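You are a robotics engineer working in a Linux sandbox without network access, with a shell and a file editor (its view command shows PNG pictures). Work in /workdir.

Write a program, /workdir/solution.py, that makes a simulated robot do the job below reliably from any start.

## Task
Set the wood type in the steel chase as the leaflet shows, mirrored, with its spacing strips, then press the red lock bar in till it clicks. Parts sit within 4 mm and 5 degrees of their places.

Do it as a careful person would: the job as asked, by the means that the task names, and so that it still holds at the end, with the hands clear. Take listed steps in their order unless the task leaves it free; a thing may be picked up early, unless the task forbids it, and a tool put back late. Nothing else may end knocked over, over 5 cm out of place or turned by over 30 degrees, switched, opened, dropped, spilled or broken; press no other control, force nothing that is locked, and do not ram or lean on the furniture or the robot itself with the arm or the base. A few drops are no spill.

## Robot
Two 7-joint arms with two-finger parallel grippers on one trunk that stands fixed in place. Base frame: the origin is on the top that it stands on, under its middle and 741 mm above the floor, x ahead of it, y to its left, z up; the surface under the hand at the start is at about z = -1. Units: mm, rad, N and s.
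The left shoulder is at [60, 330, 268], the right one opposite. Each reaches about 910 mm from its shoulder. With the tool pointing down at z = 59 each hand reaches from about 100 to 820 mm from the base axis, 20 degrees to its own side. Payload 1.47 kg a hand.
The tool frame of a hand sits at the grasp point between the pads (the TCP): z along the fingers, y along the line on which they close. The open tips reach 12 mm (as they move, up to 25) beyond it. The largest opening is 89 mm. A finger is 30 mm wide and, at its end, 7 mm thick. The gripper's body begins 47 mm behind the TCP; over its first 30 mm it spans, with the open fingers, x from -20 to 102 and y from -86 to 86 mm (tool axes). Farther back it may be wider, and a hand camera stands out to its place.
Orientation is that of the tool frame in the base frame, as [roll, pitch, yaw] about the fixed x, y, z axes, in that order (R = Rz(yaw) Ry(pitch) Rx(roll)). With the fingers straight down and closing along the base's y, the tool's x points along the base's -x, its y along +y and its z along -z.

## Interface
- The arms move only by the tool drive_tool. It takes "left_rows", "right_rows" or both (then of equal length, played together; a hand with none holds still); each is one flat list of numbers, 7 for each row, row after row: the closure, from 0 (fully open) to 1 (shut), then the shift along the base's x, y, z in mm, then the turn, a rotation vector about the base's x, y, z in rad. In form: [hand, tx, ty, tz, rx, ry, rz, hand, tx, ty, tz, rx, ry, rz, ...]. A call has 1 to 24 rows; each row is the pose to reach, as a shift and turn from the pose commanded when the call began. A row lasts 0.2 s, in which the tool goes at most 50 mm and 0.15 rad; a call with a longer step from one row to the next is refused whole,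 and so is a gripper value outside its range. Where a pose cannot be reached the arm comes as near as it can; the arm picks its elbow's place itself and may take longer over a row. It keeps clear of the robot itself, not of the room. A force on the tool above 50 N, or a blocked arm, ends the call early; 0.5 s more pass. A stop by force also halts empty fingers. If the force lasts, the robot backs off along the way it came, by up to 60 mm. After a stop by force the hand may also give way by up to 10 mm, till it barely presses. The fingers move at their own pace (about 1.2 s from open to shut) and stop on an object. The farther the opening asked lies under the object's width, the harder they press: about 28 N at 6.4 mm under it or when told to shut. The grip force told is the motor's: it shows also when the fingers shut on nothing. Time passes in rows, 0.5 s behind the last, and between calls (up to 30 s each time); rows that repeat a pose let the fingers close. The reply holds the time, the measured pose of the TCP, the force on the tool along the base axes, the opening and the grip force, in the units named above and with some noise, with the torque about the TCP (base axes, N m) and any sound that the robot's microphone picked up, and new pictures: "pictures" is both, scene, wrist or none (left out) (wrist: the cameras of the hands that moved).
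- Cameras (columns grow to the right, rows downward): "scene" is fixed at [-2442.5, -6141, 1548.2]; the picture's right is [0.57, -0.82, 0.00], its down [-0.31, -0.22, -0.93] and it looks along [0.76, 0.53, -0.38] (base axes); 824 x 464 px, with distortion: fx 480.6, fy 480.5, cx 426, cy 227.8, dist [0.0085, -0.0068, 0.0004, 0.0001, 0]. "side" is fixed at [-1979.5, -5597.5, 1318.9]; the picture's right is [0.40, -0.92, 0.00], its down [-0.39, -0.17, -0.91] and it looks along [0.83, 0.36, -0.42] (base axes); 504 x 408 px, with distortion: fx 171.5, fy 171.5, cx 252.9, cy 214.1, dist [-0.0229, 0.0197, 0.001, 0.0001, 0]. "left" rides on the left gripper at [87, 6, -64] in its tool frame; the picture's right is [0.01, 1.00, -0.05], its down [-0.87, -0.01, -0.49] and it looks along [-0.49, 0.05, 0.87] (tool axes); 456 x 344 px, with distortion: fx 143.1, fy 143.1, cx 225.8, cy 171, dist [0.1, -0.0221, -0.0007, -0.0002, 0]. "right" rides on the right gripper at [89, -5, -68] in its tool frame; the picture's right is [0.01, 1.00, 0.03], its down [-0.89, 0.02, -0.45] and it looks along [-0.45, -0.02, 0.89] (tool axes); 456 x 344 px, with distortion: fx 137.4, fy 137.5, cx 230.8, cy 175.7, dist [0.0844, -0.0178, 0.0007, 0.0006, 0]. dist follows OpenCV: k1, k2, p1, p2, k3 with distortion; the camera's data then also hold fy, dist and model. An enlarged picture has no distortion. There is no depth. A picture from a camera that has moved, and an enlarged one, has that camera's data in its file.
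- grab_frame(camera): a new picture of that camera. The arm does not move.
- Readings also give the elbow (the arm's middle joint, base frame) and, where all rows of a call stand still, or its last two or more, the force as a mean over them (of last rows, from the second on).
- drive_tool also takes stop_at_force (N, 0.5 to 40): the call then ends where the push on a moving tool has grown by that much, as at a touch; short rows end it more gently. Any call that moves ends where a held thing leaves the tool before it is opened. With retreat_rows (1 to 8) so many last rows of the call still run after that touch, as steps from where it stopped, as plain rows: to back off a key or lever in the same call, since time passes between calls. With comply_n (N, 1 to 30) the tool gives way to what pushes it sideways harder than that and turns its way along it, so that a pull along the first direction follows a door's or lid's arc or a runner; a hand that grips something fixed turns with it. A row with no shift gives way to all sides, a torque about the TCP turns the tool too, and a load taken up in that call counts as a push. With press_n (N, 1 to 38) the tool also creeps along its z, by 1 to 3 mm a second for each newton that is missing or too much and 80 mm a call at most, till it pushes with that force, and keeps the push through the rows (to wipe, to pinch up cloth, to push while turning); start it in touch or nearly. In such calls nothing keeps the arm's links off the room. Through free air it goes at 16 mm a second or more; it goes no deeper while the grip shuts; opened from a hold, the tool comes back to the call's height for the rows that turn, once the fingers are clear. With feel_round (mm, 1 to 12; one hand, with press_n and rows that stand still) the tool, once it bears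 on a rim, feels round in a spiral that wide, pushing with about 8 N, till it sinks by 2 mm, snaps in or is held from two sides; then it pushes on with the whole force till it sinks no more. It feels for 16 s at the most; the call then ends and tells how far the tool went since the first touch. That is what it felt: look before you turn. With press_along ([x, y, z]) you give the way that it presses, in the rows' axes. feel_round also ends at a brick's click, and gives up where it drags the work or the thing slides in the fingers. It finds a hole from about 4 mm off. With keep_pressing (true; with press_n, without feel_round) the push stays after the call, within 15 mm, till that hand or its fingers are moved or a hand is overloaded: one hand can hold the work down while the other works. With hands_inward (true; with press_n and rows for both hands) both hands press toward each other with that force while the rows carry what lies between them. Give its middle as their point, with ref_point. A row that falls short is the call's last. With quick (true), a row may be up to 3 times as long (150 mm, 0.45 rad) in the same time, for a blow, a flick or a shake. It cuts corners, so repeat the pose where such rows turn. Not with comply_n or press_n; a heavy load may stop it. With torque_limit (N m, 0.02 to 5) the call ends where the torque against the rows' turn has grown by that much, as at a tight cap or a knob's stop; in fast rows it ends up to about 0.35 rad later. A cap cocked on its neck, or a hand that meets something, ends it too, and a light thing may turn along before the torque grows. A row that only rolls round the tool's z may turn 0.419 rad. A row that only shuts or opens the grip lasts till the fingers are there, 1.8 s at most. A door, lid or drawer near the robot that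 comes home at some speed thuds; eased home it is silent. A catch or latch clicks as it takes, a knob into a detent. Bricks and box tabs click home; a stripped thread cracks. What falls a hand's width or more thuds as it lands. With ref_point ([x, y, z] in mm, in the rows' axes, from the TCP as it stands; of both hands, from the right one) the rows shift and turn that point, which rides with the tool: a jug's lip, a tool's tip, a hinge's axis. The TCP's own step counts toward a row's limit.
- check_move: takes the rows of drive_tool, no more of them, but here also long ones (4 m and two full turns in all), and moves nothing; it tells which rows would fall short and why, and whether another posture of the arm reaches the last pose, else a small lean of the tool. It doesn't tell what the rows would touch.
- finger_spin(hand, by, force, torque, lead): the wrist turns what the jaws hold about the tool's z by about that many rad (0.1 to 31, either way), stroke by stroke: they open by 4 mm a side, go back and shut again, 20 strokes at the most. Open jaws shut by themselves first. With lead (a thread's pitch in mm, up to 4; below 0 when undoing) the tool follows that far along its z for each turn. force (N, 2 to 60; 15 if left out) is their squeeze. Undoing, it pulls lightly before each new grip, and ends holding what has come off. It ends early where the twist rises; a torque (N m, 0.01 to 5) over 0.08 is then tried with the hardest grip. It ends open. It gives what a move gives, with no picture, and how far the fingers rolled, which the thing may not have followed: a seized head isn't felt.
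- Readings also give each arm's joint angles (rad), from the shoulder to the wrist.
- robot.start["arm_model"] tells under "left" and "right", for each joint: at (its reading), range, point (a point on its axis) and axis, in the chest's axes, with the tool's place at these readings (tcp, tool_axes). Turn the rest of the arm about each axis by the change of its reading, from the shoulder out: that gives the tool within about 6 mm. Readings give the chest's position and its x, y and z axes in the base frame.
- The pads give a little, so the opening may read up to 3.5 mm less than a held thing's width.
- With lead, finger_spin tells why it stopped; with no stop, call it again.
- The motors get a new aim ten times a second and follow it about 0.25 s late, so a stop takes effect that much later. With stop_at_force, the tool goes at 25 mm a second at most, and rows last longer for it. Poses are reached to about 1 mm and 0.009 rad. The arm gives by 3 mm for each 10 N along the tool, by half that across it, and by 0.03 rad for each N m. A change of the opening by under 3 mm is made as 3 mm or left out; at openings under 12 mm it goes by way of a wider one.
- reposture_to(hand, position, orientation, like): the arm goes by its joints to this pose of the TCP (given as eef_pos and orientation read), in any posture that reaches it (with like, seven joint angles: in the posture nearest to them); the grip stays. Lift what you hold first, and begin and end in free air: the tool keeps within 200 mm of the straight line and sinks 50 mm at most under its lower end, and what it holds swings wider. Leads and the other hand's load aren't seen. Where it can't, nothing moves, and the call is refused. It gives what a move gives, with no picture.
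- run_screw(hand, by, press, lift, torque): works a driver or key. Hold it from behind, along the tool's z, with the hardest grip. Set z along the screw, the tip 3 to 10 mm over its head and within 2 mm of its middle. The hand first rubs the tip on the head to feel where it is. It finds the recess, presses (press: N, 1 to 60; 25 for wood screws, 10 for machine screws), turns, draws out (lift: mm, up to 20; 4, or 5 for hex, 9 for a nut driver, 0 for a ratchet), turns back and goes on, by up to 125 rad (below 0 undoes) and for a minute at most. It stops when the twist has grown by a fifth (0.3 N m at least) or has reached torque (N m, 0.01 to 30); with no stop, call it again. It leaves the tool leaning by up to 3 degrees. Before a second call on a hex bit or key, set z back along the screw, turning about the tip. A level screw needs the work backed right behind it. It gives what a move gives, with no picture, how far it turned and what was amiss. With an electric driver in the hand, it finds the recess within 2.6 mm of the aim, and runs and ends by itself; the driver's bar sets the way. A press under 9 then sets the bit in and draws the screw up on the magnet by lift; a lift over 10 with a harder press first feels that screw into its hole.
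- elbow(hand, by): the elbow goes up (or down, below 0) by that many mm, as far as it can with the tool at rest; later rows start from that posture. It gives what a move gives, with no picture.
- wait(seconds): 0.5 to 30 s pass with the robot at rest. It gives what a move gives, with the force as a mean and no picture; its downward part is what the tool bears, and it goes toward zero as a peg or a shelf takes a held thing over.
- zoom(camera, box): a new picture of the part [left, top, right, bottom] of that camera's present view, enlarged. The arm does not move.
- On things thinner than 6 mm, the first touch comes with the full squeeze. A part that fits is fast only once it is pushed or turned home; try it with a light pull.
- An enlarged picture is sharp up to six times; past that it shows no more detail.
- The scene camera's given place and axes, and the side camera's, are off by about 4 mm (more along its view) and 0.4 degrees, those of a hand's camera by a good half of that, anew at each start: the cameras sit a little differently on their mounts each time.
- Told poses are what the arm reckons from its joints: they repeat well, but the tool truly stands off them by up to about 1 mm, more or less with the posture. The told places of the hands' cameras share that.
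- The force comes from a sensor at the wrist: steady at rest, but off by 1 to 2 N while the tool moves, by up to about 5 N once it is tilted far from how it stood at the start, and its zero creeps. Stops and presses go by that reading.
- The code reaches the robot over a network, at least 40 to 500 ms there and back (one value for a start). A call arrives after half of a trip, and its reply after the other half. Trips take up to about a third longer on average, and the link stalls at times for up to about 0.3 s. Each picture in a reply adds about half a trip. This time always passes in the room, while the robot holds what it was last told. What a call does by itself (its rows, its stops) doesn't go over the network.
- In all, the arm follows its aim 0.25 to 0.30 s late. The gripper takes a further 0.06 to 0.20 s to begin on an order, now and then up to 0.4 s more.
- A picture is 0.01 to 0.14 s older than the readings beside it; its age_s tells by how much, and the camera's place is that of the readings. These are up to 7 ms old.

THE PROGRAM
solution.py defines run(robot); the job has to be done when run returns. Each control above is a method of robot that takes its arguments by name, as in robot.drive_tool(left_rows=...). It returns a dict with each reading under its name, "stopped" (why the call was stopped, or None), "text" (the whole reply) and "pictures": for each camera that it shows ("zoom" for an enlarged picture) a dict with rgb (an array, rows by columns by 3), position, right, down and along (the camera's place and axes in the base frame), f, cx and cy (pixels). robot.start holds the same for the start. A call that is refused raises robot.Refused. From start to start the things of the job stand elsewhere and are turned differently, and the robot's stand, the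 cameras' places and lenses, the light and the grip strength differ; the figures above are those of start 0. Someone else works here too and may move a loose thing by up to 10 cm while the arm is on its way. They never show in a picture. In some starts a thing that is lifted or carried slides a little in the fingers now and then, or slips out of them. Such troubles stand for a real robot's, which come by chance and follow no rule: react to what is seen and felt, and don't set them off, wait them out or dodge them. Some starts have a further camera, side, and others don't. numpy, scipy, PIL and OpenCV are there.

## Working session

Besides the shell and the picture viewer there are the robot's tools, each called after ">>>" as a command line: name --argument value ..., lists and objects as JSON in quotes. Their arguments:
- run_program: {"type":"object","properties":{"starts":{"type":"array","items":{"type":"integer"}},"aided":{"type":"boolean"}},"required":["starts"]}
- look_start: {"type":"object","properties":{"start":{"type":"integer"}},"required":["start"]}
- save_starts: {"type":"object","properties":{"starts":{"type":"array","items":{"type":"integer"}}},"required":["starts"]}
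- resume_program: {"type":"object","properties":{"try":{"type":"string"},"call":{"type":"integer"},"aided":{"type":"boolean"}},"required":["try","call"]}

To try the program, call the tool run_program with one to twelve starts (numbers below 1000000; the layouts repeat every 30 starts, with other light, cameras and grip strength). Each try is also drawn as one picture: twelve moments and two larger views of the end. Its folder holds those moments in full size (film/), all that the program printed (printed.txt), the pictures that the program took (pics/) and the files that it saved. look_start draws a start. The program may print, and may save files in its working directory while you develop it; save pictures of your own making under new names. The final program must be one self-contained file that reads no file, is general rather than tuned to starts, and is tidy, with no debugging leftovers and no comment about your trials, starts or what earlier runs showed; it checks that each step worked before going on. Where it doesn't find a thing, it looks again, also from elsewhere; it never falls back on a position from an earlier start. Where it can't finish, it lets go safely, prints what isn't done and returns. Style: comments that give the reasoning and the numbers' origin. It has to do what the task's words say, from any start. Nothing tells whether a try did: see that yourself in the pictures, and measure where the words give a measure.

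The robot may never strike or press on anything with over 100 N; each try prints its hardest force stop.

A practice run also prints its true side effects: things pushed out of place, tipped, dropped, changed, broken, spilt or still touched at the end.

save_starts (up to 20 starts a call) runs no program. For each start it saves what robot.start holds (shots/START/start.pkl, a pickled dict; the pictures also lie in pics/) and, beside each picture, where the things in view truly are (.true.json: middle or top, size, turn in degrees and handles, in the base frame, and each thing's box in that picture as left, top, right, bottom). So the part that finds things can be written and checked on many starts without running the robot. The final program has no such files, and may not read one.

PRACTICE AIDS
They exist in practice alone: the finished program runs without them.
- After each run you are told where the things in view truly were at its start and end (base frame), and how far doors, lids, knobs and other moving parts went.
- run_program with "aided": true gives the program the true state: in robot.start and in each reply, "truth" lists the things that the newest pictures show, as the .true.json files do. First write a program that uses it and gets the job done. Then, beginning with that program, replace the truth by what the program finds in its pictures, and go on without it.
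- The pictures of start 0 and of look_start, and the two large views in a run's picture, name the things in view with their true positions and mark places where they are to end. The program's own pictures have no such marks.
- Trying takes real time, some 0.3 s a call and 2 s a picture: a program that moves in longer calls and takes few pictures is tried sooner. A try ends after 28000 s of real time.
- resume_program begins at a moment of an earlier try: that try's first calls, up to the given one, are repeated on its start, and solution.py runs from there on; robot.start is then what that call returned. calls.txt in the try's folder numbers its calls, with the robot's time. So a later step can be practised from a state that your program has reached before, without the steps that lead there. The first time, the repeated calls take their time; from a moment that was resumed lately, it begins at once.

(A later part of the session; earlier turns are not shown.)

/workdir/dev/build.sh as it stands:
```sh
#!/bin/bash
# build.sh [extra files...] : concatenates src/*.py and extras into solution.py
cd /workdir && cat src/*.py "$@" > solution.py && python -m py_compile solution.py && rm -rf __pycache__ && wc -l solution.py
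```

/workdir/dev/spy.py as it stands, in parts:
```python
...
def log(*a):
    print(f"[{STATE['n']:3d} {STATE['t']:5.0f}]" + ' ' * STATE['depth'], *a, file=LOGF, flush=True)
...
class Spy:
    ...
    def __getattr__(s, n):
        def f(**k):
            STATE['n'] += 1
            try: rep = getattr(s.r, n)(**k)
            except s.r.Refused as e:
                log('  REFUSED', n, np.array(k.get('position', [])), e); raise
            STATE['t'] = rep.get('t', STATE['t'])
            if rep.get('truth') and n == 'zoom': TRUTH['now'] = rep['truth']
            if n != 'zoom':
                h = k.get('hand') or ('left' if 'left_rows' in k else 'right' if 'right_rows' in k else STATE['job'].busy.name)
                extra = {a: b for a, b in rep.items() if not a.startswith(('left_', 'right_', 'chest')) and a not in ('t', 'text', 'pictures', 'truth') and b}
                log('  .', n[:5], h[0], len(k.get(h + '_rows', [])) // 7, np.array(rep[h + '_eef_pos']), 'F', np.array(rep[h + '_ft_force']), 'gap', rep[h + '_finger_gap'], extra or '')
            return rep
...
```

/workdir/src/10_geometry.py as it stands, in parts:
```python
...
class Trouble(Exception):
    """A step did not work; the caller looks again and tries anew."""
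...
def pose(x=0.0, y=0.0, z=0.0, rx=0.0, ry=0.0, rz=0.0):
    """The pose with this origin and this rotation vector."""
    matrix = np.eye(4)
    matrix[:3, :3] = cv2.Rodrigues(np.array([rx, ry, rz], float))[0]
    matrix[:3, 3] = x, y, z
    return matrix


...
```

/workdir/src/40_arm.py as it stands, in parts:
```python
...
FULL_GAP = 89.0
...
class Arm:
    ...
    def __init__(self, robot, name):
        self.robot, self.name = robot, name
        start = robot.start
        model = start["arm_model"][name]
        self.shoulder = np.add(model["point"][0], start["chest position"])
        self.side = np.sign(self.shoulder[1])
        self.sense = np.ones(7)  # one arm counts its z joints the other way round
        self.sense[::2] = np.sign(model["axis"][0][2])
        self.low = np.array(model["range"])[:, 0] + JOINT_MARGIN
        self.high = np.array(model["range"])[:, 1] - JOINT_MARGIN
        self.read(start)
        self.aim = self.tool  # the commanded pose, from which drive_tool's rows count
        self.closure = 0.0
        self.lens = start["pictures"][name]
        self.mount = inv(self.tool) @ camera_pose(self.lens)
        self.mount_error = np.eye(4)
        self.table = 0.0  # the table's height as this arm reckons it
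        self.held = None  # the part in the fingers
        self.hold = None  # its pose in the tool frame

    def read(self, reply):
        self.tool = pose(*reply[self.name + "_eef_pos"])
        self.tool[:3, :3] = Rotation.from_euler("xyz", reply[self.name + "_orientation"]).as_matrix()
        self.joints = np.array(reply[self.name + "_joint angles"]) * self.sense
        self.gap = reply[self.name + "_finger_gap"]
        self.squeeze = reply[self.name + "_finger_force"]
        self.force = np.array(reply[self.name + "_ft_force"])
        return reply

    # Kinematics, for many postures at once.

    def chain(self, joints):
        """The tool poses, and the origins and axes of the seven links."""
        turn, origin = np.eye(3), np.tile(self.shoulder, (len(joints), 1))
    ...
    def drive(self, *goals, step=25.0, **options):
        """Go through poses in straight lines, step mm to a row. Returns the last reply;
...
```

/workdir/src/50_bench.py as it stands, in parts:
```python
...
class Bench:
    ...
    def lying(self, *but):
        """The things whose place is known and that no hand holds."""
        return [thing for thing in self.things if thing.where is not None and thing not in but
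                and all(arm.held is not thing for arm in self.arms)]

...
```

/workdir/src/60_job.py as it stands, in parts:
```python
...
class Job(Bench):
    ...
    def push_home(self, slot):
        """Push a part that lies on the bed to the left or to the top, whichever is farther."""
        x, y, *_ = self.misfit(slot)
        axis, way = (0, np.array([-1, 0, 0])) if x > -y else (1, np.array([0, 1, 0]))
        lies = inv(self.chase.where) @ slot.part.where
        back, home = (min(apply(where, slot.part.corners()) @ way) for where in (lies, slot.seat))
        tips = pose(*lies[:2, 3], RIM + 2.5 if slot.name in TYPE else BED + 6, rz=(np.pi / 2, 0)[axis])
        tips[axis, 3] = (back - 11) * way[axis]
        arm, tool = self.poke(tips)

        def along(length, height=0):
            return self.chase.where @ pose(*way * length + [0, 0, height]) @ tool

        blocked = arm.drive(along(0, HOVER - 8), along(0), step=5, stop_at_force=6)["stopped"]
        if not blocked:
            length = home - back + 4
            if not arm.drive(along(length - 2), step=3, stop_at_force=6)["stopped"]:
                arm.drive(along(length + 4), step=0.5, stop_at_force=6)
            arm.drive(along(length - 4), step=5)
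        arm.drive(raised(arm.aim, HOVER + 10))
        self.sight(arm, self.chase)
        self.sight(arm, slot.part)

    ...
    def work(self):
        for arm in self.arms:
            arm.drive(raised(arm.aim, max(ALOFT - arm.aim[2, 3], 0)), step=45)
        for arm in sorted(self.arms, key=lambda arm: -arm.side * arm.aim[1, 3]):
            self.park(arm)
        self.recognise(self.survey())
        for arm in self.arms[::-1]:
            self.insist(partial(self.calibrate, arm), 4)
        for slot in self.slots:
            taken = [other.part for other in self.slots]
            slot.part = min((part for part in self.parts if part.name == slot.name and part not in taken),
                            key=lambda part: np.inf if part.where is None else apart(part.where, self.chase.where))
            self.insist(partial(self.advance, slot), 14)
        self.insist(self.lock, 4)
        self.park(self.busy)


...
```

```bash
cd /workdir && sed -i "s/not a.startswith(('left_', 'right_', 'chest'))/not a.startswith(('left_', 'right_', 'chest', 'head'))/" dev/spy.py; grep -v 'off aim' runs/013_start3/log.txt | sed "s/ {'head pan, tilt': [^}]*\]}//; s/, 'head pan.*//" | grep -v '\. repos.*gap [0-9.]*$' | cut -c1-190
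```

```text
[  1     1]   . drive l 2 [416.  201.7 344.8] F [ 0.1  0.1 -0.3] gap 88.8 {"left joints allow a turn about the tool's z of": [1.396, -5.934]
[  2     2]   . drive r 2 [ 425.  -182.6  344.5] F [-0.2  0.3  0. ] gap 88.8 {"right joints allow a turn about the tool's z of": [5.76, -1.396]
[  2     2] park left
[  5    11] park right
[  8    20] survey
[ 29    40]  park left
[ 53    70] recognised; missing []
[ 55   103] sight r chase [241.71 -45.2   -7.09] [  -0.    0. 2982.] score 1.00 weak 1.00 seen 1.00 err [ 0.7  -0.2   1.91] -0.1deg tilt 0 
[ 57   107] sight r chase [241.24 -45.37  -7.22] [  -0.   -1. 2981.] score 1.00 weak 1.00 seen 1.00 err [ 0.23 -0.38  1.78] -0.2deg tilt 0 
[ 59   110] sight r chase [241.26 -45.38  -7.95] [   1.   -1. 2982.] score 1.00 weak 1.00 seen 1.00 err [ 0.27 -0.39  1.05] -0.2deg tilt 0 
[ 61   114] sight r chase [241.68 -45.31  -7.64] [   1.   -1. 2981.] score 1.00 weak 1.00 seen 1.00 err [ 0.69 -0.31  1.36] -0.2deg tilt 0 
[ 62   117]   . drive r 2 [246.9 -10.6  70.1] F [ 0.  -0.2 -0.3] gap 0.0 {"right joints allow a turn about the tool's z of": [5.236, -0.698]
[ 64   119] sight r chase [241.45 -45.29  -7.85] [   2.   -1. 2980.] score 1.00 weak 1.00 seen 1.00 err [ 0.46 -0.3   1.15] -0.3deg tilt 0 
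[ 65   121]   . drive r 2 [241.9 -45.7  40.8] F [ 0.  -0.3 -0.1] gap 0.0 {"right joints allow a turn about the tool's z of": [5.061, -1.047]
[ 66   125]   . drive r 23 [241.9 -45.3  19. ] F [ 0.  -0.5  0. ] gap 0.0 {'stopped': "stopped in row 16 (right hand): the force on the tool changed by as much as was asked; the commanded po
[ 67   126]   . wait r 0 [242.  -45.2  19. ] F [-0.2 -0.2 -0.2] gap 0.0
[ 68   128]   . drive r 3 [242.  -45.2  83.1] F [ 0.  -0.1  0. ] gap 0.0 {"right joints allow a turn about the tool's z of": [5.76, -1.047]
[ 68   128] CAL right table -9.26 [-0.13 -1.38  1.22] [-1.  2.  3.]
[ 68   128] park right
[ 75   144] sight l chase [242.85 -43.2   -7.68] [   2.   -3. 2984.] score 1.00 weak 1.00 seen 0.71 err [1.85 1.78 1.32] -0.0deg tilt 0 
[ 77   148] sight l chase [243.47 -47.68  -6.71] [   3.   -4. 2985.] score 1.00 weak 1.00 seen 1.00 err [ 2.48 -2.71  2.29] 0.0deg tilt 0 
[ 79   152] sight l chase [238.75 -47.07  -6.85] [   2.   -4. 2986.] score 1.00 weak 1.00 seen 0.92 err [-2.24 -2.09  2.15] 0.1deg tilt 0 
[ 81   155] sight l chase [239.04 -42.86  -7.07] [   2.   -4. 2986.] score 1.00 weak 1.00 seen 0.75 err [-1.95  2.12  1.93] 0.1deg tilt 0 
[ 82   158]   . drive l 2 [244.6 -12.6  70.1] F [-0.2  0.2  0.3] gap 0.0 {"left joints allow a turn about the tool's z of": [0.698, -5.236]
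[ 84   160] sight l chase [238.88 -42.91  -6.91] [   1.   -4. 2987.] score 1.00 weak 1.00 seen 1.00 err [-2.12  2.07  2.09] 0.1deg tilt 0 
[ 85   162]   . drive l 2 [239.2 -43.   41.5] F [-0.1  0.2  0.3] gap 0.0 {"left joints allow a turn about the tool's z of": [0.873, -5.934]
[ 86   166]   . drive l 23 [239.2 -43.3  19.1] F [-0.1  0.4  0.4] gap 0.0 {'stopped': "stopped in row 17 (left hand): the force on the tool changed by as much as was asked; the commanded pos
[ 87   167]   . wait l 0 [239.2 -43.3  19.1] F [-0.1  0.4  0.4] gap 0.0
[ 88   169]   . drive l 3 [239.2 -42.3  82.8] F [-0.2  0.2  0.3] gap 0.0 {"left joints allow a turn about the tool's z of": [0.873, -5.236]
[ 88   169] CAL left table -9.16 [-1.62  1.48  3.26] [ 2. -2.  1.]
[ 88   169] pick green strip
[ 88   169]  grip left tilt 0.0 width 20 [ 0.  0. 28.]
[ 91   176]    . drive l 2 [269.1 428.1  61.8] F [-0.3  0.3  0.3] gap 32.9 {"left joints allow a turn about the tool's z of": [0.873, -3.316]
[ 92   176]  sight l green strip [269.68 427.81  -9.85] [   -2.    -1. -2444.] score 1.00 weak 1.00 seen 1.00 err [ 0.69  0.82 -0.85] -0.0deg tilt 0 
[ 93   180]    . drive l 9 [270.1 428.2  18.4] F [-0.4  0.3  0.4] gap 32.9 {"left joints allow a turn about the tool's z of": [0.873, -3.316]
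[ 94   182]    . drive l 2 [270.  428.2  18.5] F [-0.2  0.4  0.5] gap 20.0 {"left joints allow a turn about the tool's z of": [0.873, -3.316]
[ 95   184]    . drive l 4 [269.3 428.   60.8] F [-0.2  0.4 -0.1] gap 20.0 {"left joints allow a turn about the tool's z of": [0.873, -3.491]
[ 96   184]  held green strip tips [0.75 0.04 4.08] axis [ 7.97 -0.05] yaw 1 score 1.00 weak 1.00 seen 0.51 err [ 0.81  1.38 -1.27] -0.0deg tilt 0
[ 96   184] set_in left green strip
[ 99   189]  sight l chase [241.2  -44.98  -8.86] [   1.   -0. 2984.] score 1.00 weak 1.00 seen 0.53 err [0.2  0.02 0.14] -0.1deg tilt 0 
[100   189]  held green strip tips [-0.08 -1.09  3.18] axis [10.53 -0.03] yaw -6 score 0.95 weak 0.92 seen 0.50 err [-0.5   0.14 -0.52] -0.0deg tilt 4
[101   195]    . drive l 18 [300.3 -53.1  24.2] F [0.4 3.1 1. ] gap 20.0 {"left joints allow a turn about the tool's z of": [3.142, -4.538]
[102   196]    . drive l 2 [300.2 -53.9  24. ] F [-0.2  0.4  0.3] gap 28.8 {"left joints allow a turn about the tool's z of": [3.142, -4.538]
[103   198]    . drive l 4 [299.4 -53.6  66.4] F [-0.2  0.5  0.1] gap 28.8 {"left joints allow a turn about the tool's z of": [2.443, -4.538]
[104   198]  sight l chase [241.73 -45.5   -8.8 ] [   1.   -0. 2986.] score 1.00 weak 1.00 seen 0.55 err [ 0.73 -0.5   0.2 ] 0.1deg tilt 0 
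[105   198]  sight l green strip [300.66 -53.37  -4.48] [    3.     2. -1740.] score 0.92 weak 0.81 seen 0.86 err [0.65 1.6  0.52] 0.3deg tilt 0 MISFIT [20.56 -1.36  0.35 -0.77  0.21]
[105   198] push_home green strip
[106   201]    . drive l 2 [299.3 -53.5  66.1] F [-0.2  0.5  0.2] gap 0.0 {"left joints allow a turn about the tool's z of": [2.443, -4.538]
[108   202]  sight l chase [241.25 -45.29  -8.74] [   2.    0. 2985.] score 1.00 weak 1.00 seen 0.70 err [ 0.26 -0.29  0.26] 0.0deg tilt 0 
[109   206]    . drive l 9 [279.  -49.4  25.3] F [-0.1  0.5  0.3] gap 0.0 {"left joints allow a turn about the tool's z of": [3.142, -4.363]
[110   208]    . drive l 8 [302.1 -52.9  25.3] F [-0.3  0.5  0.2] gap 0.0 {"left joints allow a turn about the tool's z of": [3.142, -4.538]
[111   212]    . drive l 12 [304.5 -53.4  25.3] F [-1.7  0.9  0.4] gap 0.0 {'stopped': "stopped in row 12 (left hand): the force on the tool changed by as much as was asked; the commanded po
[112   213]    . drive l 1 [300.6 -54.2  26.7] F [-0.2  0.4  0.3] gap 0.0 {"left joints allow a turn about the tool's z of": [3.142, -4.538]
[113   214]    . drive l 3 [300.  -53.5  78. ] F [-0.3  0.5  0.1] gap 0.0 {"left joints allow a turn about the tool's z of": [2.443, -3.84]
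[114   214]  sight l chase [240.9  -44.71  -9.22] [   1.    1. 2984.] score 1.00 weak 1.00 seen 0.83 err [-0.09  0.29 -0.22] -0.0deg tilt 0 
[115   214]  search green strip 
[118   218]   recognised; missing []
[118   218]  TROUBLE sight the green strip was 19 mm from where it was expected
[118   218]  TROUBLE push_home the green strip was 19 mm from where it was expected
[118   218] pick brown strip
[118   218]  grip left tilt 0.0 width 20 [-0. -0. 28.]
[121   224]    . drive l 2 [ 397.3 -245.8   61.4] F [-0.2  0.5  0.3] gap 32.9 {"left joints allow a turn about the tool's z of": [2.967, -3.84]
[122   224]  sight l brown strip [ 393.09 -244.15   -9.48] [  -1.    1. 1632.] score 1.00 weak 1.00 seen 1.00 err [ 0.09  0.86 -0.48] -0.5deg tilt 0 
[123   228]    . drive l 9 [ 393.5 -244.2   19.3] F [-0.1  0.5  0.5] gap 32.9 {"left joints allow a turn about the tool's z of": [2.967, -3.84]
[124   230]    . drive l 2 [ 393.3 -244.    19. ] F [-0.1  0.6  0.5] gap 20.0 {"left joints allow a turn about the tool's z of": [2.967, -3.84]
[125   232]    . drive l 4 [ 393.3 -244.5   61.3] F [-0.1  0.5  0. ] gap 20.0 {"left joints allow a turn about the tool's z of": [2.967, -3.84]
[126   232]  held brown strip tips [0.34 0.14 4.31] axis [-11.14  -0.15] yaw 0 score 1.00 weak 1.00 seen 0.47 err [-0.5   0.15 -1.  ] 0.4deg tilt 0
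[126   232] set_in left brown strip
[129   236]  sight l chase [241.34 -45.08  -8.77] [   1.    1. 2982.] score 1.00 weak 1.00 seen 1.00 err [ 0.35 -0.07  0.23] -0.1deg tilt 0 
[130   236]  held brown strip tips [ 0.79 -0.07  3.98] axis [-10.73  -0.22] yaw -3 score 1.00 weak 1.00 seen 0.49 err [-0.08  0.91 -0.89] -0.2deg tilt 3
[131   242]    . drive l 18 [223.9 -87.7  24.9] F [-0.1  0.3  0.1] gap 20.0 {"left joints allow a turn about the tool's z of": [4.887, -2.618]
[132   244]    . drive l 2 [223.9 -87.8  25. ] F [0.  0.4 0.3] gap 28.8 {"left joints allow a turn about the tool's z of": [4.887, -2.618]
[133   246]    . drive l 4 [223.5 -87.6  67. ] F [-0.1  0.5  0.3] gap 28.8 {"left joints allow a turn about the tool's z of": [4.887, -2.094]
[134   246]  sight l chase [241.47 -45.27  -8.82] [   1.    1. 2983.] score 1.00 weak 1.00 seen 1.00 err [-0.52 -0.26  0.18] -0.1deg tilt 0 
[135   246]  sight l brown strip [224.73 -87.71  -5.46] [   4.   -2. 2979.] score 0.96 weak 0.89 seen 1.00 err [-0.26  0.28 -0.46] -0.3deg tilt 0 MISFIT [ -0.16 -20.45  -0.69  -0.21   0.17]
[135   246] push_home brown strip
[136   249]    . drive l 2 [223.5 -87.3  66.7] F [0.  0.5 0.3] gap 0.0 {"left joints allow a turn about the tool's z of": [4.887, -2.094]
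[138   250]  sight l chase [241.34 -45.2   -8.78] [   1.    1. 2983.] score 1.00 weak 1.00 seen 1.00 err [-0.66 -0.2   0.22] -0.1deg tilt 0 
[139   253]    . drive l 9 [228.5 -66.   25.7] F [-0.2  0.5  0.5] gap 0.0 {"left joints allow a turn about the tool's z of": [4.887, -2.793]
[140   256]    . drive l 8 [224.7 -88.6  26. ] F [-0.1  0.7  0.3] gap 0.0 {"left joints allow a turn about the tool's z of": [4.887, -2.618]
[141   260]    . drive l 13 [224.6 -91.6  25.4] F [-0.2  2.2  0.6] gap 0.0 {'stopped': "stopped in row 13 (left hand): the force on the tool changed by as much as was asked; the commanded po
[142   261]    . drive l 1 [223.6 -87.2  25.8] F [-0.1  0.3  0.1] gap 0.0 {"left joints allow a turn about the tool's z of": [4.887, -2.618]
[143   262]    . drive l 3 [223.9 -87.   77.8] F [0.1 0.4 0.3] gap 0.0 {"left joints allow a turn about the tool's z of": [4.189, -2.094]
[144   262]  sight l chase [241.35 -45.06  -8.67] [   1.    2. 2983.] score 1.00 weak 1.00 seen 1.00 err [-0.64 -0.05  0.33] -0.1deg tilt 0 
[145   262]  search brown strip 
[148   266]   recognised; missing ['brown strip']
[151   271]   recognised; missing ['brown strip']
[154   278]   recognised; missing []
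[154   278]  TROUBLE sight the brown strip was 20 mm from where it was expected
[154   278]  TROUBLE push_home the brown strip was 20 mm from where it was expected
[154   278] pick Y
[154   278]  grip left tilt 0.0 width 42 [ 0.    0.   37.39]
[156   284]    . drive l 2 [404.5  72.2  69.9] F [-0.1  0.3  0.3] gap 54.7 {"left joints allow a turn about the tool's z of": [2.094, -4.014]
[157   284]  sight l Y [404.07  71.2   -9.5 ] [    1.     0. -1595.] score 0.99 weak 0.98 seen 1.00 err [ 0.06  0.2  -0.  ] -0.4deg tilt 0 
[158   288]    . drive l 9 [404.3  71.1  28.3] F [-0.1  0.4  0.3] gap 54.7 {"left joints allow a turn about the tool's z of": [2.793, -4.712]
[159   289]    . drive l 2 [404.3  71.1  28.5] F [-0.1  0.5  0.3] gap 33.6 {"left joints allow a turn about the tool's z of": [2.793, -4.712]
[160   291]    . drive l 2 [404.3  71.   28.4] F [-0.1  0.5  0.3] gap 54.7 {"left joints allow a turn about the tool's z of": [2.793, -4.712]
[161   293]    . drive l 4 [403.9  71.6  70.5] F [-0.2  0.5  0.3] gap 54.7 {"left joints allow a turn about the tool's z of": [2.094, -4.014]
[161   293]  TROUBLE pick the fingers missed the Y
[161   293] pick Y
[161   293]  grip left tilt 0.0 width 42 [-0.   -0.   37.39]
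[163   298]  search Y 
[166   300]   recognised; missing []
[166   300]  TROUBLE sight the Y was 77 mm from where it was expected
[166   300]  TROUBLE pick the Y was 77 mm from where it was expected
[166   300] pick Y
[166   300]  grip left tilt 0.0 width 42 [ 0.    0.   37.39]
[168   306]  sight l Y [327.    70.03  -8.84] [    1.     0. -1427.] score 0.99 weak 0.98 seen 1.00 err [-0.    0.02  0.66] 0.3deg tilt 0 
[169   309]    . drive l 9 [326.9  69.9  28.5] F [-0.2  0.5  0.2] gap 54.7 {"left joints allow a turn about the tool's z of": [2.443, -3.84]
[170   311]    . drive l 2 [326.8  69.9  28.7] F [-0.1  0.4  0.3] gap 42.1 {"left joints allow a turn about the tool's z of": [2.443, -3.84]
[171   313]    . drive l 4 [327.1  70.4  70.7] F [-0.1  0.7 -0.1] gap 42.1 {"left joints allow a turn about the tool's z of": [2.269, -3.665]
[172   313]  held Y tips [ 0.41 -0.17 14.71] axis [ 6.52 -0.61] yaw -2 score 0.99 weak 0.98 seen 0.81 err [ 0.18  0.95 -0.17] -0.4deg tilt 0
[172   313] set_in left Y
[174   317]  sight l chase [241.05 -45.05  -9.03] [   1.    2. 2984.] score 1.00 weak 1.00 seen 0.88 err [-0.94 -0.04 -0.03] -0.1deg tilt 0 
[175   317]  held Y tips [ 0.89  0.9  14.69] axis [-0.3  -0.28] yaw -2 score 0.98 weak 0.97 seen 0.90 err [ 0.68  0.03 -1.16] 0.0deg tilt 1
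[176   322]    . drive l 15 [286.3 -86.7  34.3] F [-0.6  3.   0. ] gap 42.1 {"left joints allow a turn about the tool's z of": [1.571, -5.934]
[177   323]    . drive l 2 [287.3 -87.9  34.4] F [0.  0.3 0.1] gap 50.8 {"left joints allow a turn about the tool's z of": [1.571, -5.934]
[178   325]    . drive l 4 [287.3 -87.9  76.6] F [0.  0.6 0.1] gap 50.8 {"left joints allow a turn about the tool's z of": [0.873, -5.934]
[179   325]  sight l chase [241.06 -45.07  -9.13] [   1.    1. 2983.] score 1.00 weak 1.00 seen 0.88 err [-0.94 -0.06 -0.13] -0.1deg tilt 0 
[180   325]  sight l Y [287.11 -85.83  -4.84] [   3.  -10. 2984.] score 0.97 weak 0.77 seen 1.00 err [0.13 0.1  0.66] -0.0deg tilt 0 MISFIT [ 0.1  -0.99  0.27  0.03  0.43]
[180   325] pick R
[180   325]  grip left tilt 0.0 width 42 [ 0.5   0.   37.39]
[183   333]    . drive l 2 [281.2 243.2  76.7] F [0.  0.3 0.1] gap 54.7 {"left joints allow a turn about the tool's z of": [4.538, -2.793]
[184   333]  sight l R [279.18 237.94  -7.43] [  0.   0. 364.] score 0.97 weak 0.62 seen 1.00 err [1.18 0.94 2.07] 0.8deg tilt 0 
[185   336]    . drive l 10 [279.9 238.4  30.2] F [0.  0.5 0.2] gap 54.7 {"left joints allow a turn about the tool's z of": [4.538, -2.618]
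[186   339]    . drive l 2 [279.9 238.5  30.1] F [-0.2  0.4  0.3] gap 42.1 {"left joints allow a turn about the tool's z of": [4.538, -2.618]
[187   341]    . drive l 4 [279.6 238.7  72.4] F [-0.1  0.3  0. ] gap 42.1 {"left joints allow a turn about the tool's z of": [4.538, -2.793]
[188   341]  held R tips [ 2.63  0.24 15.84] axis [11.   -3.19] yaw -4 score 0.98 weak 0.98 seen 0.83 err [-0.78 -0.41  0.41] 0.1deg tilt 0
[188   341] set_in left R
[190   346]    . repos l 0 [306.4  73.4  74.1] F [0.1 0.8 0.1] gap 33.6 {'stopped': 'stopped (left hand): the held thing left the tool; the commanded pose is now the measured one'
[190   346]  TROUBLE set_in the left arm was stopped: stopped (left hand): the held thing left the tool; the commanded pose is now the measured one
[190   346] set_in left R
[192   348]  sight l chase [241.31 -45.25  -9.02] [   1.    1. 2984.] score 1.00 weak 1.00 seen 1.00 err [-0.68 -0.25 -0.02] -0.0deg tilt 0 
[193   348]  TROUBLE sight_held the R isn't seen in the fingers
[193   348]  TROUBLE set_in the R isn't seen in the fingers
[193   348] set_in left R
[195   351]  sight l chase [241.26 -45.21  -9.11] [   1.    1. 2984.] score 1.00 weak 1.00 seen 1.00 err [-0.73 -0.21 -0.11] -0.0deg tilt 0 
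[196   351]  TROUBLE sight_held the R isn't seen in the fingers
[196   351]  TROUBLE set_in the R isn't seen in the fingers
[196   351] set_in left R
[198   353]  sight l chase [241.27 -45.26  -9.06] [   1.    0. 2984.] score 1.00 weak 1.00 seen 1.00 err [-0.73 -0.26 -0.06] -0.0deg tilt 0 
[199   353]  TROUBLE sight_held the R isn't seen in the fingers
[199   353]  TROUBLE set_in the R isn't seen in the fingers
[199   353] set_in left R
[201   355]  sight l chase [241.3  -45.21  -9.16] [   1.    0. 2985.] score 1.00 weak 1.00 seen 1.00 err [-0.69 -0.21 -0.16] 0.0deg tilt 0 
[202   355]  TROUBLE sight_held the R isn't seen in the fingers
[202   355]  TROUBLE set_in the R isn't seen in the fingers
[202   355] set_in left R
[204   358]  sight l chase [241.28 -45.28  -9.12] [   1.   -0. 2985.] score 1.00 weak 1.00 seen 1.00 err [-0.72 -0.28 -0.12] 0.0deg tilt 0 
[205   358]  TROUBLE sight_held the R isn't seen in the fingers
[205   358]  TROUBLE set_in the R isn't seen in the fingers
[205   358] set_in left R
[207   360]  sight l chase [241.28 -45.29  -9.06] [   1.   -0. 2985.] score 1.00 weak 1.00 seen 1.00 err [-0.71 -0.29 -0.06] 0.0deg tilt 0 
[208   360]  TROUBLE sight_held the R isn't seen in the fingers
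[208   360]  TROUBLE set_in the R isn't seen in the fingers
[208   360] set_in left R
[210   362]  sight l chase [241.33 -45.23  -9.18] [   2.   -1. 2985.] score 1.00 weak 1.00 seen 1.00 err [-0.66 -0.23 -0.18] 0.0deg tilt 0 
[211   362]  TROUBLE sight_held the R isn't seen in the fingers
[211   362]  TROUBLE set_in the R isn't seen in the fingers
[211   362] set_in left R
[213   365]  sight l chase [241.29 -45.25  -9.18] [   2.   -1. 2985.] score 1.00 weak 1.00 seen 1.00 err [-0.7  -0.26 -0.18] 0.0deg tilt 0 
[214   365]  TROUBLE sight_held the R isn't seen in the fingers
[214   365]  TROUBLE set_in the R isn't seen in the fingers
[214   365] set_in left R
[216   367]  sight l chase [241.32 -45.25  -9.18] [   2.   -1. 2985.] score 1.00 weak 1.00 seen 1.00 err [-0.67 -0.25 -0.18] 0.0deg tilt 0 
[217   367]  TROUBLE sight_held the R isn't seen in the fingers
[217   367]  TROUBLE set_in the R isn't seen in the fingers
[217   367] set_in left R
[219   369]  sight l chase [241.31 -45.24  -9.2 ] [   2.   -1. 2985.] score 1.00 weak 1.00 seen 1.00 err [-0.68 -0.24 -0.2 ] 0.0deg tilt 0 
[220   369]  TROUBLE sight_held the R isn't seen in the fingers
[220   369]  TROUBLE set_in the R isn't seen in the fingers
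[220   369] set_in left R
[222   372]  sight l chase [241.27 -45.26  -9.18] [   2.   -1. 2985.] score 1.00 weak 1.00 seen 1.00 err [-0.72 -0.27 -0.18] 0.0deg tilt 0 
[223   372]  TROUBLE sight_held the R isn't seen in the fingers
[223   372]  TROUBLE set_in the R isn't seen in the fingers
[223   372] set_in left R
[225   374]  sight l chase [241.32 -45.25  -9.13] [   2.   -1. 2985.] score 1.00 weak 1.00 seen 1.00 err [-0.67 -0.26 -0.13] 0.0deg tilt 0 
[226   374]  TROUBLE sight_held the R isn't seen in the fingers
[226   374]  TROUBLE set_in the R isn't seen in the fingers
[226   374] Traceback (most recent call last):
  File "solution.py", line 1323, in run
    try: _run(Spy(robot))
         ~~~~^^^^^^^^^^^^
  File "solution.py", line 1249, in run
    Job(robot).work()
    ~~~~~~~~~~~~~~~^^
  File "solution.py", line 1243, in work
    self.insist(partial(self.advance, slot), 14)
    ~~~~~~~~~~~^^^^^^^^^^^^^^^^^^^^^^^^^^^^^^^^^
  File "solution.py", line 1229, in insist
    raise GiveUp("a step failed too often")
<run_path>.GiveUp: a step failed too often

[226   374] real 351 cpu 43
```

View /workdir/runs/013_start3/film.png

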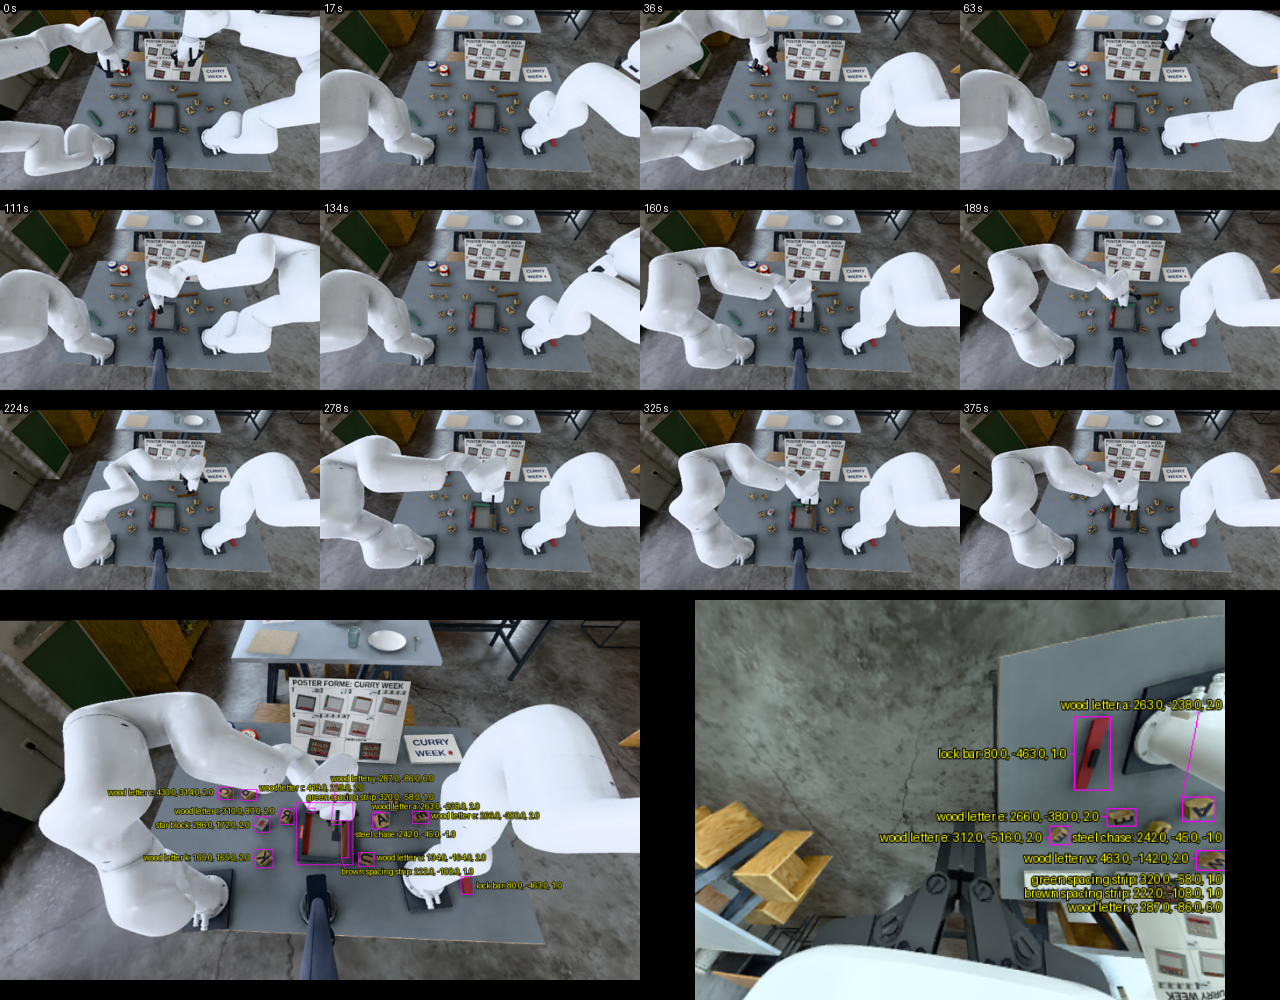

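```bash
cd /workdir && python - <<'EOF'
def sub(p,a,b):
    s=open(p).read(); assert s.count(a)==1,(p,a,s.count(a)); open(p,'w').write(s.replace(a,b))
sub('dev/spy.py',"""extra = {a: b for a, b in rep.items() if not a.startswith(('left_', 'right_', 'chest', 'head')) and a not in ('t', 'text', 'pictures', 'truth') and b}""",
"""extra = ' '.join(f'{a}: {b}' for a, b in rep.items() if not a.startswith(('left', 'right', 'chest', 'head')) and a not in ('t', 'text', 'pictures', 'truth') and b)
                for junk in ('; the commanded pose is now the measured one', 'stopped: ', ' (left hand)', ' (right hand)', ' on the tool changed by as much as was asked'): extra = extra.replace(junk, '')
                if 'press_n' in k: extra += repr(rep['text'])""")
sub('src/40_arm.py',"""        self.force = np.array(reply[self.name + "_ft_force"])
        return reply
""","""        self.force = np.array(reply[self.name + "_ft_force"])
        if self.held and self.gap < FULL_GAP * (1 - self.closure) + 3:
            part, self.held, self.aim = self.held, None, self.tool
            part.where = None
            raise Trouble(f"the {part.name} slipped out of the fingers")
        return reply
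""")
sub('src/40_arm.py',"""        self.held = None  # the part in the fingers
        self.hold = None  # its pose in the tool frame
""","")
sub('src/40_arm.py',"""        self.read(start)
""","""        self.held = None  # the part in the fingers
        self.hold = None  # its pose in the tool frame
        self.read(start)
""")
sub('src/60_job.py',"""            arm.drive(along(length - 4), step=5)
""","""            arm.drive(along(length - 4), step=5)
            slot.part.where = self.chase.where @ pose(*way * (home - back)) @ lies
""")
sub('src/60_job.py',"""        for slot in self.slots:
            taken""","""        for thing in self.lying():
            thing.where[2, 3] = self.busy.table
        for slot in self.slots:
            taken""")
EOF
cat > dev/sub.py <<'EOF'
def sub(p,a,b):
    p='/workdir/'+p; s=open(p).read(); assert s.count(a)==1,(p,a,s.count(a)); open(p,'w').write(s.replace(a,b))
def between(p,a,z,b):
    p='/workdir/'+p; s=open(p).read(); assert s.count(a)==1,(p,a,s.count(a)); i=s.index(a); j=s.index(z,i) if z else len(s); open(p,'w').write(s[:i]+b+s[j:])
EOF
cat > dev/lg <<'EOF'
#!/bin/bash
# lg run [from [to]] : compact log
awk -v a=${2:-0} -v b=${3:-99999} '{n=substr($0,2,4)+0; if ($0 !~ /^\[/ || (n>=a && n<=b)) print}' /workdir/runs/$1/log.txt | grep -v 'off aim' | grep -v '\. repos.*gap [0-9.]* *$' | sed 's/  */ /g; s/\[ /[/g' | cut -c1-${W:-200}
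EOF
chmod +x dev/lg; dev/build.sh dev/spy.py
```

```text
1335 solution.py
```

>>> run_program --starts '[3,7]' --aided true

```text
start 3: the program ran to its end; ended at 408 s after 229 calls; force stops 0; side effects: type strip is still touched; picture: runs/014_start3/film.png
truly, at the start (base frame, mm): steel chase middle [241.0, -45.0, -1.0], turned 171.0 degrees; green spacing strip middle [269.0, 427.0, -3.0], turned 130.0 degrees; brown spacing strip middle [538.0, 267.0, -3.0], turned -99.0 degrees; brown spacing strip middle [393.0, -245.0, -3.0], turned -86.0 degrees; wood letter c middle [430.0, 314.0, 2.0], turned -31.0 degrees; wood letter u middle [134.0, -164.0, 2.0], turned 157.0 degrees; wood letter r middle [278.0, 237.0, 2.0], turned 20.0 degrees; wood letter r middle [419.0, 229.0, 2.0], turned 37.0 degrees; wood letter y middle [404.0, 71.0, 2.0], turned -91.0 degrees; wood letter w middle [463.0, -142.0, 2.0], turned -36.0 degrees; wood letter e middle [312.0, -516.0, 2.0], turned 50.0 degrees; wood letter e middle [266.0, -380.0, 2.0], turned 15.0 degrees; wood letter k middle [165.0, 165.0, 2.0], turned -140.0 degrees; star block middle [286.0, 172.0, 2.0], turned -120.0 degrees; leaflet middle [638.0, -159.0, 123.0], turned -99.0 degrees; wood letter t middle [324.0, -296.0, 2.0], turned -101.0 degrees
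truly, at the end (base frame, mm): steel chase middle [242.0, -45.0, -1.0], turned 171.0 degrees; green spacing strip middle [320.0, -58.0, 1.0], turned 171.0 degrees; brown spacing strip middle [538.0, 267.0, 38.0], turned -98.0 degrees; brown spacing strip middle [222.0, -108.0, 1.0], turned 171.0 degrees; wood letter c middle [162.0, -67.0, 6.0], turned 171.0 degrees; wood letter u middle [192.0, -71.0, 6.0], turned 171.0 degrees; wood letter r middle [254.0, -81.0, 6.0], turned 171.0 degrees; wood letter r middle [222.0, -75.0, 6.0], turned 171.0 degrees; wood letter y middle [287.0, -87.0, 6.0], turned 171.0 degrees; wood letter w middle [463.0, -142.0, 2.0], turned -36.0 degrees; wood letter e middle [312.0, -516.0, 2.0], turned 50.0 degrees; wood letter e middle [266.0, -380.0, 2.0], turned 15.0 degrees; wood letter k middle [165.0, 165.0, 2.0], turned -140.0 degrees; star block middle [286.0, 172.0, 2.0], turned -120.0 degrees; lock bar middle [80.0, -463.0, 1.0], turned 173.0 degrees; red poster ink tin middle [663.0, 234.0, 21.0], turned -137.0 degrees
CRASH tion.py", line 1294, in new
    try: r = old(self, *a, **k)
             ~~~^^^^^^^^^^^^^^^
  File "solution.py", line 1093, in set_aside
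    raise GiveUp(f"there is no free place from which the {slot.name} can be set")
<run_path>.GiveUp: there is no free place from which the brown strip can be set

set 7 real 399 cpu 45

start 7: the program ran to its end; ended at 434 s after 287 calls; force stops 0; side effects: type strip is still touched; picture: runs/014_start7/film.png
truly, at the start (base frame, mm): steel chase middle [308.0, 168.0, 6.0], turned -104.0 degrees; green spacing strip middle [282.0, 631.0, 4.0], turned -117.0 degrees; brown spacing strip middle [476.0, 356.0, 4.0], turned -117.0 degrees; brown spacing strip middle [507.0, -138.0, 4.0], turned -27.0 degrees; wood letter c middle [265.0, 412.0, 10.0], turned 129.0 degrees; wood letter u middle [497.0, 232.0, 10.0], turned 3.0 degrees; wood letter r middle [373.0, -266.0, 10.0], turned 164.0 degrees; wood letter y middle [226.0, 331.0, 10.0], turned 154.0 degrees; wood letter w middle [432.0, 548.0, 10.0], turned -83.0 degrees; wood letter e middle [472.0, 78.0, 10.0], turned 153.0 degrees; wood letter e middle [476.0, -31.0, 10.0], turned -19.0 degrees; star block middle [328.0, 320.0, 10.0], turned 175.0 degrees; lock bar middle [203.0, -316.0, 9.0], turned 130.0 degrees; leaflet middle [649.0, 92.0, 131.0], turned -100.0 degrees; wood letter a middle [255.0, -103.0, 10.0], turned -68.0 degrees; wood letter t middle [335.0, -210.0, 10.0], turned -42.0 degrees
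truly, at the end (base frame, mm): steel chase middle [308.0, 168.0, 6.0], turned -104.0 degrees; green spacing strip middle [328.0, 245.0, 8.0], turned 76.0 degrees; brown spacing strip middle [369.0, 142.0, 8.0], turned 76.0 degrees; brown spacing strip middle [507.0, -138.0, 46.0], turned -27.0 degrees; wood letter c middle [323.0, 87.0, 14.0], turned -104.0 degrees; wood letter u middle [330.0, 116.0, 14.0], turned -104.0 degrees; wood letter w middle [432.0, 548.0, 10.0], turned -83.0 degrees; wood letter e middle [472.0, 78.0, 10.0], turned 153.0 degrees; wood letter e middle [476.0, -31.0, 10.0], turned -19.0 degrees; star block middle [328.0, 320.0, 10.0], turned 175.0 degrees; lock bar middle [203.0, -316.0, 9.0], turned 130.0 degrees; wood letter t middle [335.0, -210.0, 10.0], turned -42.0 degrees; proof pad middle [597.0, -320.0, 4.0], turned -91.0 degrees; leaflet middle [649.0, 92.0, 131.0], turned -100.0 degrees
Trying again: the R slipped out of the fingers.
Trying again: the C slipped out of the fingers.
CRASH tion.py", line 1294, in new
    try: r = old(self, *a, **k)
             ~~~^^^^^^^^^^^^^^^
  File "solution.py", line 1093, in set_aside
    raise GiveUp(f"there is no free place from which the {slot.name} can be set")
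<run_path>.GiveUp: there is no free place from which the brown strip can be set

set 7 real 431 cpu 44
```

```bash
cd /workdir && for r in 014_start3 014_start7; do grep -E 'MISFIT|stopped|sound|drive . (1[0-9]|2[0-9])' runs/$r/log.txt | sed 's/  */ /g; s/\[ /[/g; s/sight . \([a-zA-Z ]*\) \[.*\] score/\1 score/' | cut -c1-170; done; dev/lg 014_start7 | grep -B3 -A12 'slipped' | head -60
```

```text
[66 124] . drive r 23 [241.8 -45.1 19.2] F [-0.2 -0.3 0.5] gap 0.0 stopped in row 17: the force; the commanded pose now lies on the row's line, as far along as the tool g
[86 164] . drive l 23 [239.4 -43.2 19.1] F [-0.2 0.6 0.7] gap 0.0 stopped in row 17: the force; the commanded pose now lies on the row's line, as far along as the tool go
[101 192] . drive l 17 [300.5 -54.8 26.9] F [-0.2 0.4 0. ] gap 20.0 
[105 195] green strip score 1.00 weak 1.00 seen 0.86 err [-0.17 1.5 0.18] 0.3deg tilt 0 MISFIT [19.62 -0.99 0.75 0.28 0.07]
[111 209] . drive l 12 [304.3 -53.5 24.5] F [-1.3 0.5 0.1] gap 0.0 stopped in row 12: the force; the commanded pose now lies on the row's line, as far along as the tool g
[115 212] green strip score 1.00 weak 1.00 seen 0.66 err [0.6 0.58 -0.7 ] 0.0deg tilt 0 MISFIT [-0.4 -0.36 -0.08 -0.02 0.03]
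[128 236] . drive l 18 [224.4 -88.1 24. ] F [-0.1 0.3 0.1] gap 20.0 
[132 240] brown strip score 0.97 weak 0.93 seen 1.00 err [-0.9 0.17 -0.22] 0.0deg tilt 0 MISFIT [0.23 -19.99 -0.62 0.04 0.04]
[138 253] . drive l 12 [223.6 -91.1 24.7] F [-0.1 1.8 0.4] gap 0.0 stopped in row 12: the force; the commanded pose now lies on the row's line, as far along as the tool g
[142 256] brown strip score 1.00 weak 1.00 seen 0.59 err [-0.22 0.16 -0.77] -0.0deg tilt 0 MISFIT [0.49 -0.85 -0.94 -0.03 0.07]
[153 278] . drive l 15 [287.1 -86.7 33.2] F [-2. 3.1 1.5] gap 42.1 
[157 281] Y score 0.99 weak 0.98 seen 0.89 err [0.23 -0.29 0.44] -0.1deg tilt 0 MISFIT [-0.06 -0.72 -0.19 -0.03 0.34]
[170 306] . drive l 15 [253.3 -81. 33. ] F [-1.3 3.6 0.4] gap 42.1 
[174 309] R score 0.85 weak 0.08 seen 1.00 err [-0.47 0.15 0.91] 0.2deg tilt 0 MISFIT [0.17 -0.71 0.35 0.09 0.13]
[185 334] . drive l 15 [221.9 -76.3 33.4] F [-0.1 3.6 0.3] gap 42.1 
[189 338] R score 0.88 weak 0.08 seen 1.00 err [-0.29 0.49 0.9 ] -0.2deg tilt 0 MISFIT [0.4 -1.03 0.33 -0.28 0.39]
[200 360] . drive l 15 [190.2 -71.2 34.2] F [-2.1 3.3 1.7] gap 42.1 
[204 363] U score 0.98 weak 0.97 seen 0.90 err [0.51 -0.04 0.7 ] -0.2deg tilt 0 MISFIT [-0.07 -0.73 0.03 -0.16 0.4 ]
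[217 388] . drive l 20 [158.1 -66.1 33.1] F [0.5 1.7 0.3] gap 42.1 
[221 391] C score 0.98 weak 0.97 seen 0.89 err [0.51 0.27 1.82] -0.2deg tilt 0 MISFIT [0.16 -0.17 1.21 -0.16 0.25]
[65 99] . drive r 23 [308.4 166.3 26.5] F [-0.6 -0.6 1.3] gap 0.0 stopped in row 15: the force; the commanded pose now lies on the row's line, as far along as the tool go
[84 129] . drive l 23 [309.4 167.9 26.7] F [0.2 0.2 0.8] gap 0.0 stopped in row 14: the force; the commanded pose now lies on the row's line, as far along as the tool got
[99 152] . drive l 18 [322.1 226.5 32.3] F [0.3 -0.1 -0.2] gap 19.8 
[103 154] green strip score 0.98 weak 0.96 seen 0.86 err [-0.77 0.86 1.39] 0.5deg tilt 0 MISFIT [20.3 -1.86 0.13 0.23 0.1 ]
[109 164] . drive l 12 [323. 229.7 33.5] F [-0.2 -1.5 0.1] gap 0.0 stopped in row 9: the force; the commanded pose now lies on the row's line, as far along as the tool go
[113 166] green strip score 0.93 weak 0.85 seen 0.80 err [-0.26 1.01 0.8 ] 0.3deg tilt 0 MISFIT [0.08 -1.37 0.04 0.06 0.11]
[124 186] . drive l 18 [349.4 145.2 31.1] F [0.6 0.2 0.1] gap 19.8 
[128 189] brown strip score 1.00 weak 1.00 seen 1.00 err [-0.33 -0.52 0.3 ] -0.0deg tilt 0 MISFIT [0.44 -20.41 -0.13 -0.06 0.14]
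[134 199] . drive l 13 [352.9 146.1 32.4] F [-0.6 0.2 0.2] gap 0.0 stopped in row 13: the force; the commanded pose now lies on the row's line, as far along as the tool g
[138 201] brown strip score 1.00 weak 1.00 seen 0.72 err [0.28 -0.39 -0.13] 0.3deg tilt 0 MISFIT [0.76 -0.95 -0.35 0.21 0.13]
[153 228] . drive l 11 [349.8 388.9 34.7] F [0.2 -0.5 0. ] gap 35.8 
[166 247] . drive l 15 [350.7 207.1 45. ] F [0.1 -0.1 0.4] gap 41.9 stopped in row 14: the force; the commanded pose now lies on the row's line, as far along as the tool 
[170 250] Y score 0.91 weak 0.10 seen 0.97 err [-0.34 -0.98 0.91] 0.0deg tilt 0 MISFIT [4.8 -2.37 1.82 -0.33 0.14]
[176 260] . drive l 13 [345.2 183.6 41.5] F [-0.1 -1.5 0.5] gap 0.0 stopped in row 5: the force; the commanded pose now lies on the row's line, as far along as the tool g
[180 262] Y score 1.00 weak 1.00 seen 1.00 err [0.57 -0.59 -0.27] 0.1deg tilt 0 MISFIT [-0.27 -2.08 0.14 -0.15 0.15]
[193 288] . repos r 0 [127.1 123.4 71.7] F [0. -0.3 0.5] gap 24.0 stopped: the held thing left the tool stopped: the held thing left the tool
[207 312] . drive r 15 [345. 176.9 40.4] F [-2. -1.6 0.7] gap 41.9 
[211 314] R score 0.86 weak 0.00 seen 1.00 err [-0.36 0.05 0.12] 0.1deg tilt 0 MISFIT [0.38 -0.81 0.56 0.06 0.18]
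[224 340] . drive r 15 [337.7 146.2 41.3] F [-3.4 -1.1 1.3] gap 41.9 
[228 343] R score 0.90 weak 0.23 seen 1.00 err [-0.12 -0.03 0.34] 0.0deg tilt 0 MISFIT [0.27 -0.95 0.54 -0.02 0.08]
[240 361] . drive r 15 [329.9 114.6 40.9] F [-2.3 -0.9 1.3] gap 41.9 
[244 364] U score 0.91 weak 0.31 seen 1.00 err [-0.39 -0.39 0.2 ] -0.1deg tilt 0 MISFIT [0.82 -0.76 0.83 -0.16 0.11]
[256 385] . repos l 0 [271.9 404.3 73.9] F [0.3 -0.2 -0.2] gap 19.8 stopped: the held thing left the tool stopped: the held thing left the tool
[271 407] . drive l 19 [322.3 82.5 41.4] F [-3.4 -0.4 1.7] gap 41.9 
[275 410] C score 0.99 weak 0.99 seen 0.89 err [0.46 1.13 1.43] -0.1deg tilt 0 MISFIT [-0.39 -0.57 1.73 -0.23 0.11]
[192 286] held R tips [0.53 -0.02 6.68] axis [15.89 -0.52] yaw -1000 score 0.93 weak 0.22 seen 0.86 err [0.39 0. -0.83] -0.0deg tilt 0
[192 286] set_aside right R
[193 288] . repos r 0 [127.1 123.4 71.7] F [0. -0.3 0.5] gap 24.0 stopped: the held thing left the tool stopped: the held thing left the tool
[193 288] TROUBLE set_aside the R slipped out of the fingers
[193 288] search R 
[196 290] recognised; missing []
[196 290] pick R
[196 290] grip right tilt 0.0 width 42 [0.5 0. 37.39]
[198 295] . drive r 2 [126.8 121.3 78.5] F [-0.4 -0.3 0.9] gap 54.7 
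[199 295] sight r R [126.79 121.34 -1.41] [1. -0. -2713.] score 0.99 weak 0.99 seen 1.00 err [-0.22 0.34 0.09] 0.5deg tilt 0 
[200 298] . drive r 9 [126.7 121.1 36.1] F [0. -0.5 0.5] gap 54.7 
[201 300] . drive r 2 [126.8 121.3 36.3] F [-0.2 -0.5 0.7] gap 41.9 
[202 301] . drive r 4 [126.1 120.2 78.1] F [-0.1 -0.7 0.2] gap 41.9 
[203 301] held R tips [0.68 0.2 14.23] axis [11.19 -2.2 ] yaw -2 score 0.99 weak 0.99 seen 0.83 err [-0.32 0.63 -0.31] -0.2deg tilt 0
[203 301] set_in right R
[205 308] sight r chase [308.2 167.9 -1.94] [-1. 1. -1814.] score 1.00 weak 1.00 seen 1.00 err [0.21 -0.1 0.06] 0.1deg tilt 0 
--
[255 383] held C tips [-0.12 -0.29 8.67] axis [-7.24 139.45] yaw -990 score 0.92 weak 0.44 seen 0.77 err [0.03 0.34 -0.07] -0.3deg tilt 0
[255 383] set_aside left C
[256 385] . repos l 0 [271.9 404.3 73.9] F [0.3 -0.2 -0.2] gap 19.8 stopped: the held thing left the tool stopped: the held thing left the tool
[256 385] TROUBLE set_aside the C slipped out of the fingers
[256 385] search C 
[259 387] recognised; missing []
[259 387] pick C
[259 387] grip left tilt 0.0 width 42 [2.5 -0. 37.39]
[261 391] . drive l 2 [268.3 412.6 79.1] F [0.2 -0.4 0.1] gap 55.0 
[262 391] sight l C [267.24 409.62 -0.92] [0. -0. 1280.] score 0.98 weak 0.97 seen 1.00 err [0.24 -0.39 0.58] 0.3deg tilt 0 
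[263 393] . drive l 9 [268.1 412.7 36.8] F [0.3 -0.3 -0.1] gap 55.0 
[264 395] . drive l 2 [268.1 412.7 36.9] F [0. -0.1 0. ] gap 41.9 
[265 396] . drive l 4 [267.8 412.6 78.8] F [0.3 -0.5 -0.4] gap 41.9 
[266 396] held C tips [3.31 0.12 14.26] axis [-41.74 -0.97] yaw -1 score 0.97 weak 0.92 seen 0.80 err [-0.05 0.52 0.22] 0.2deg tilt 0
[266 396] set_in left C
[269 403] sight l chase [308.37 167.58 -2.14] [0. 0. -1812.] score 1.00 weak 1.00 seen 0.81 err [0.37 -0.42 -0.14] 0.2deg tilt 0 
```

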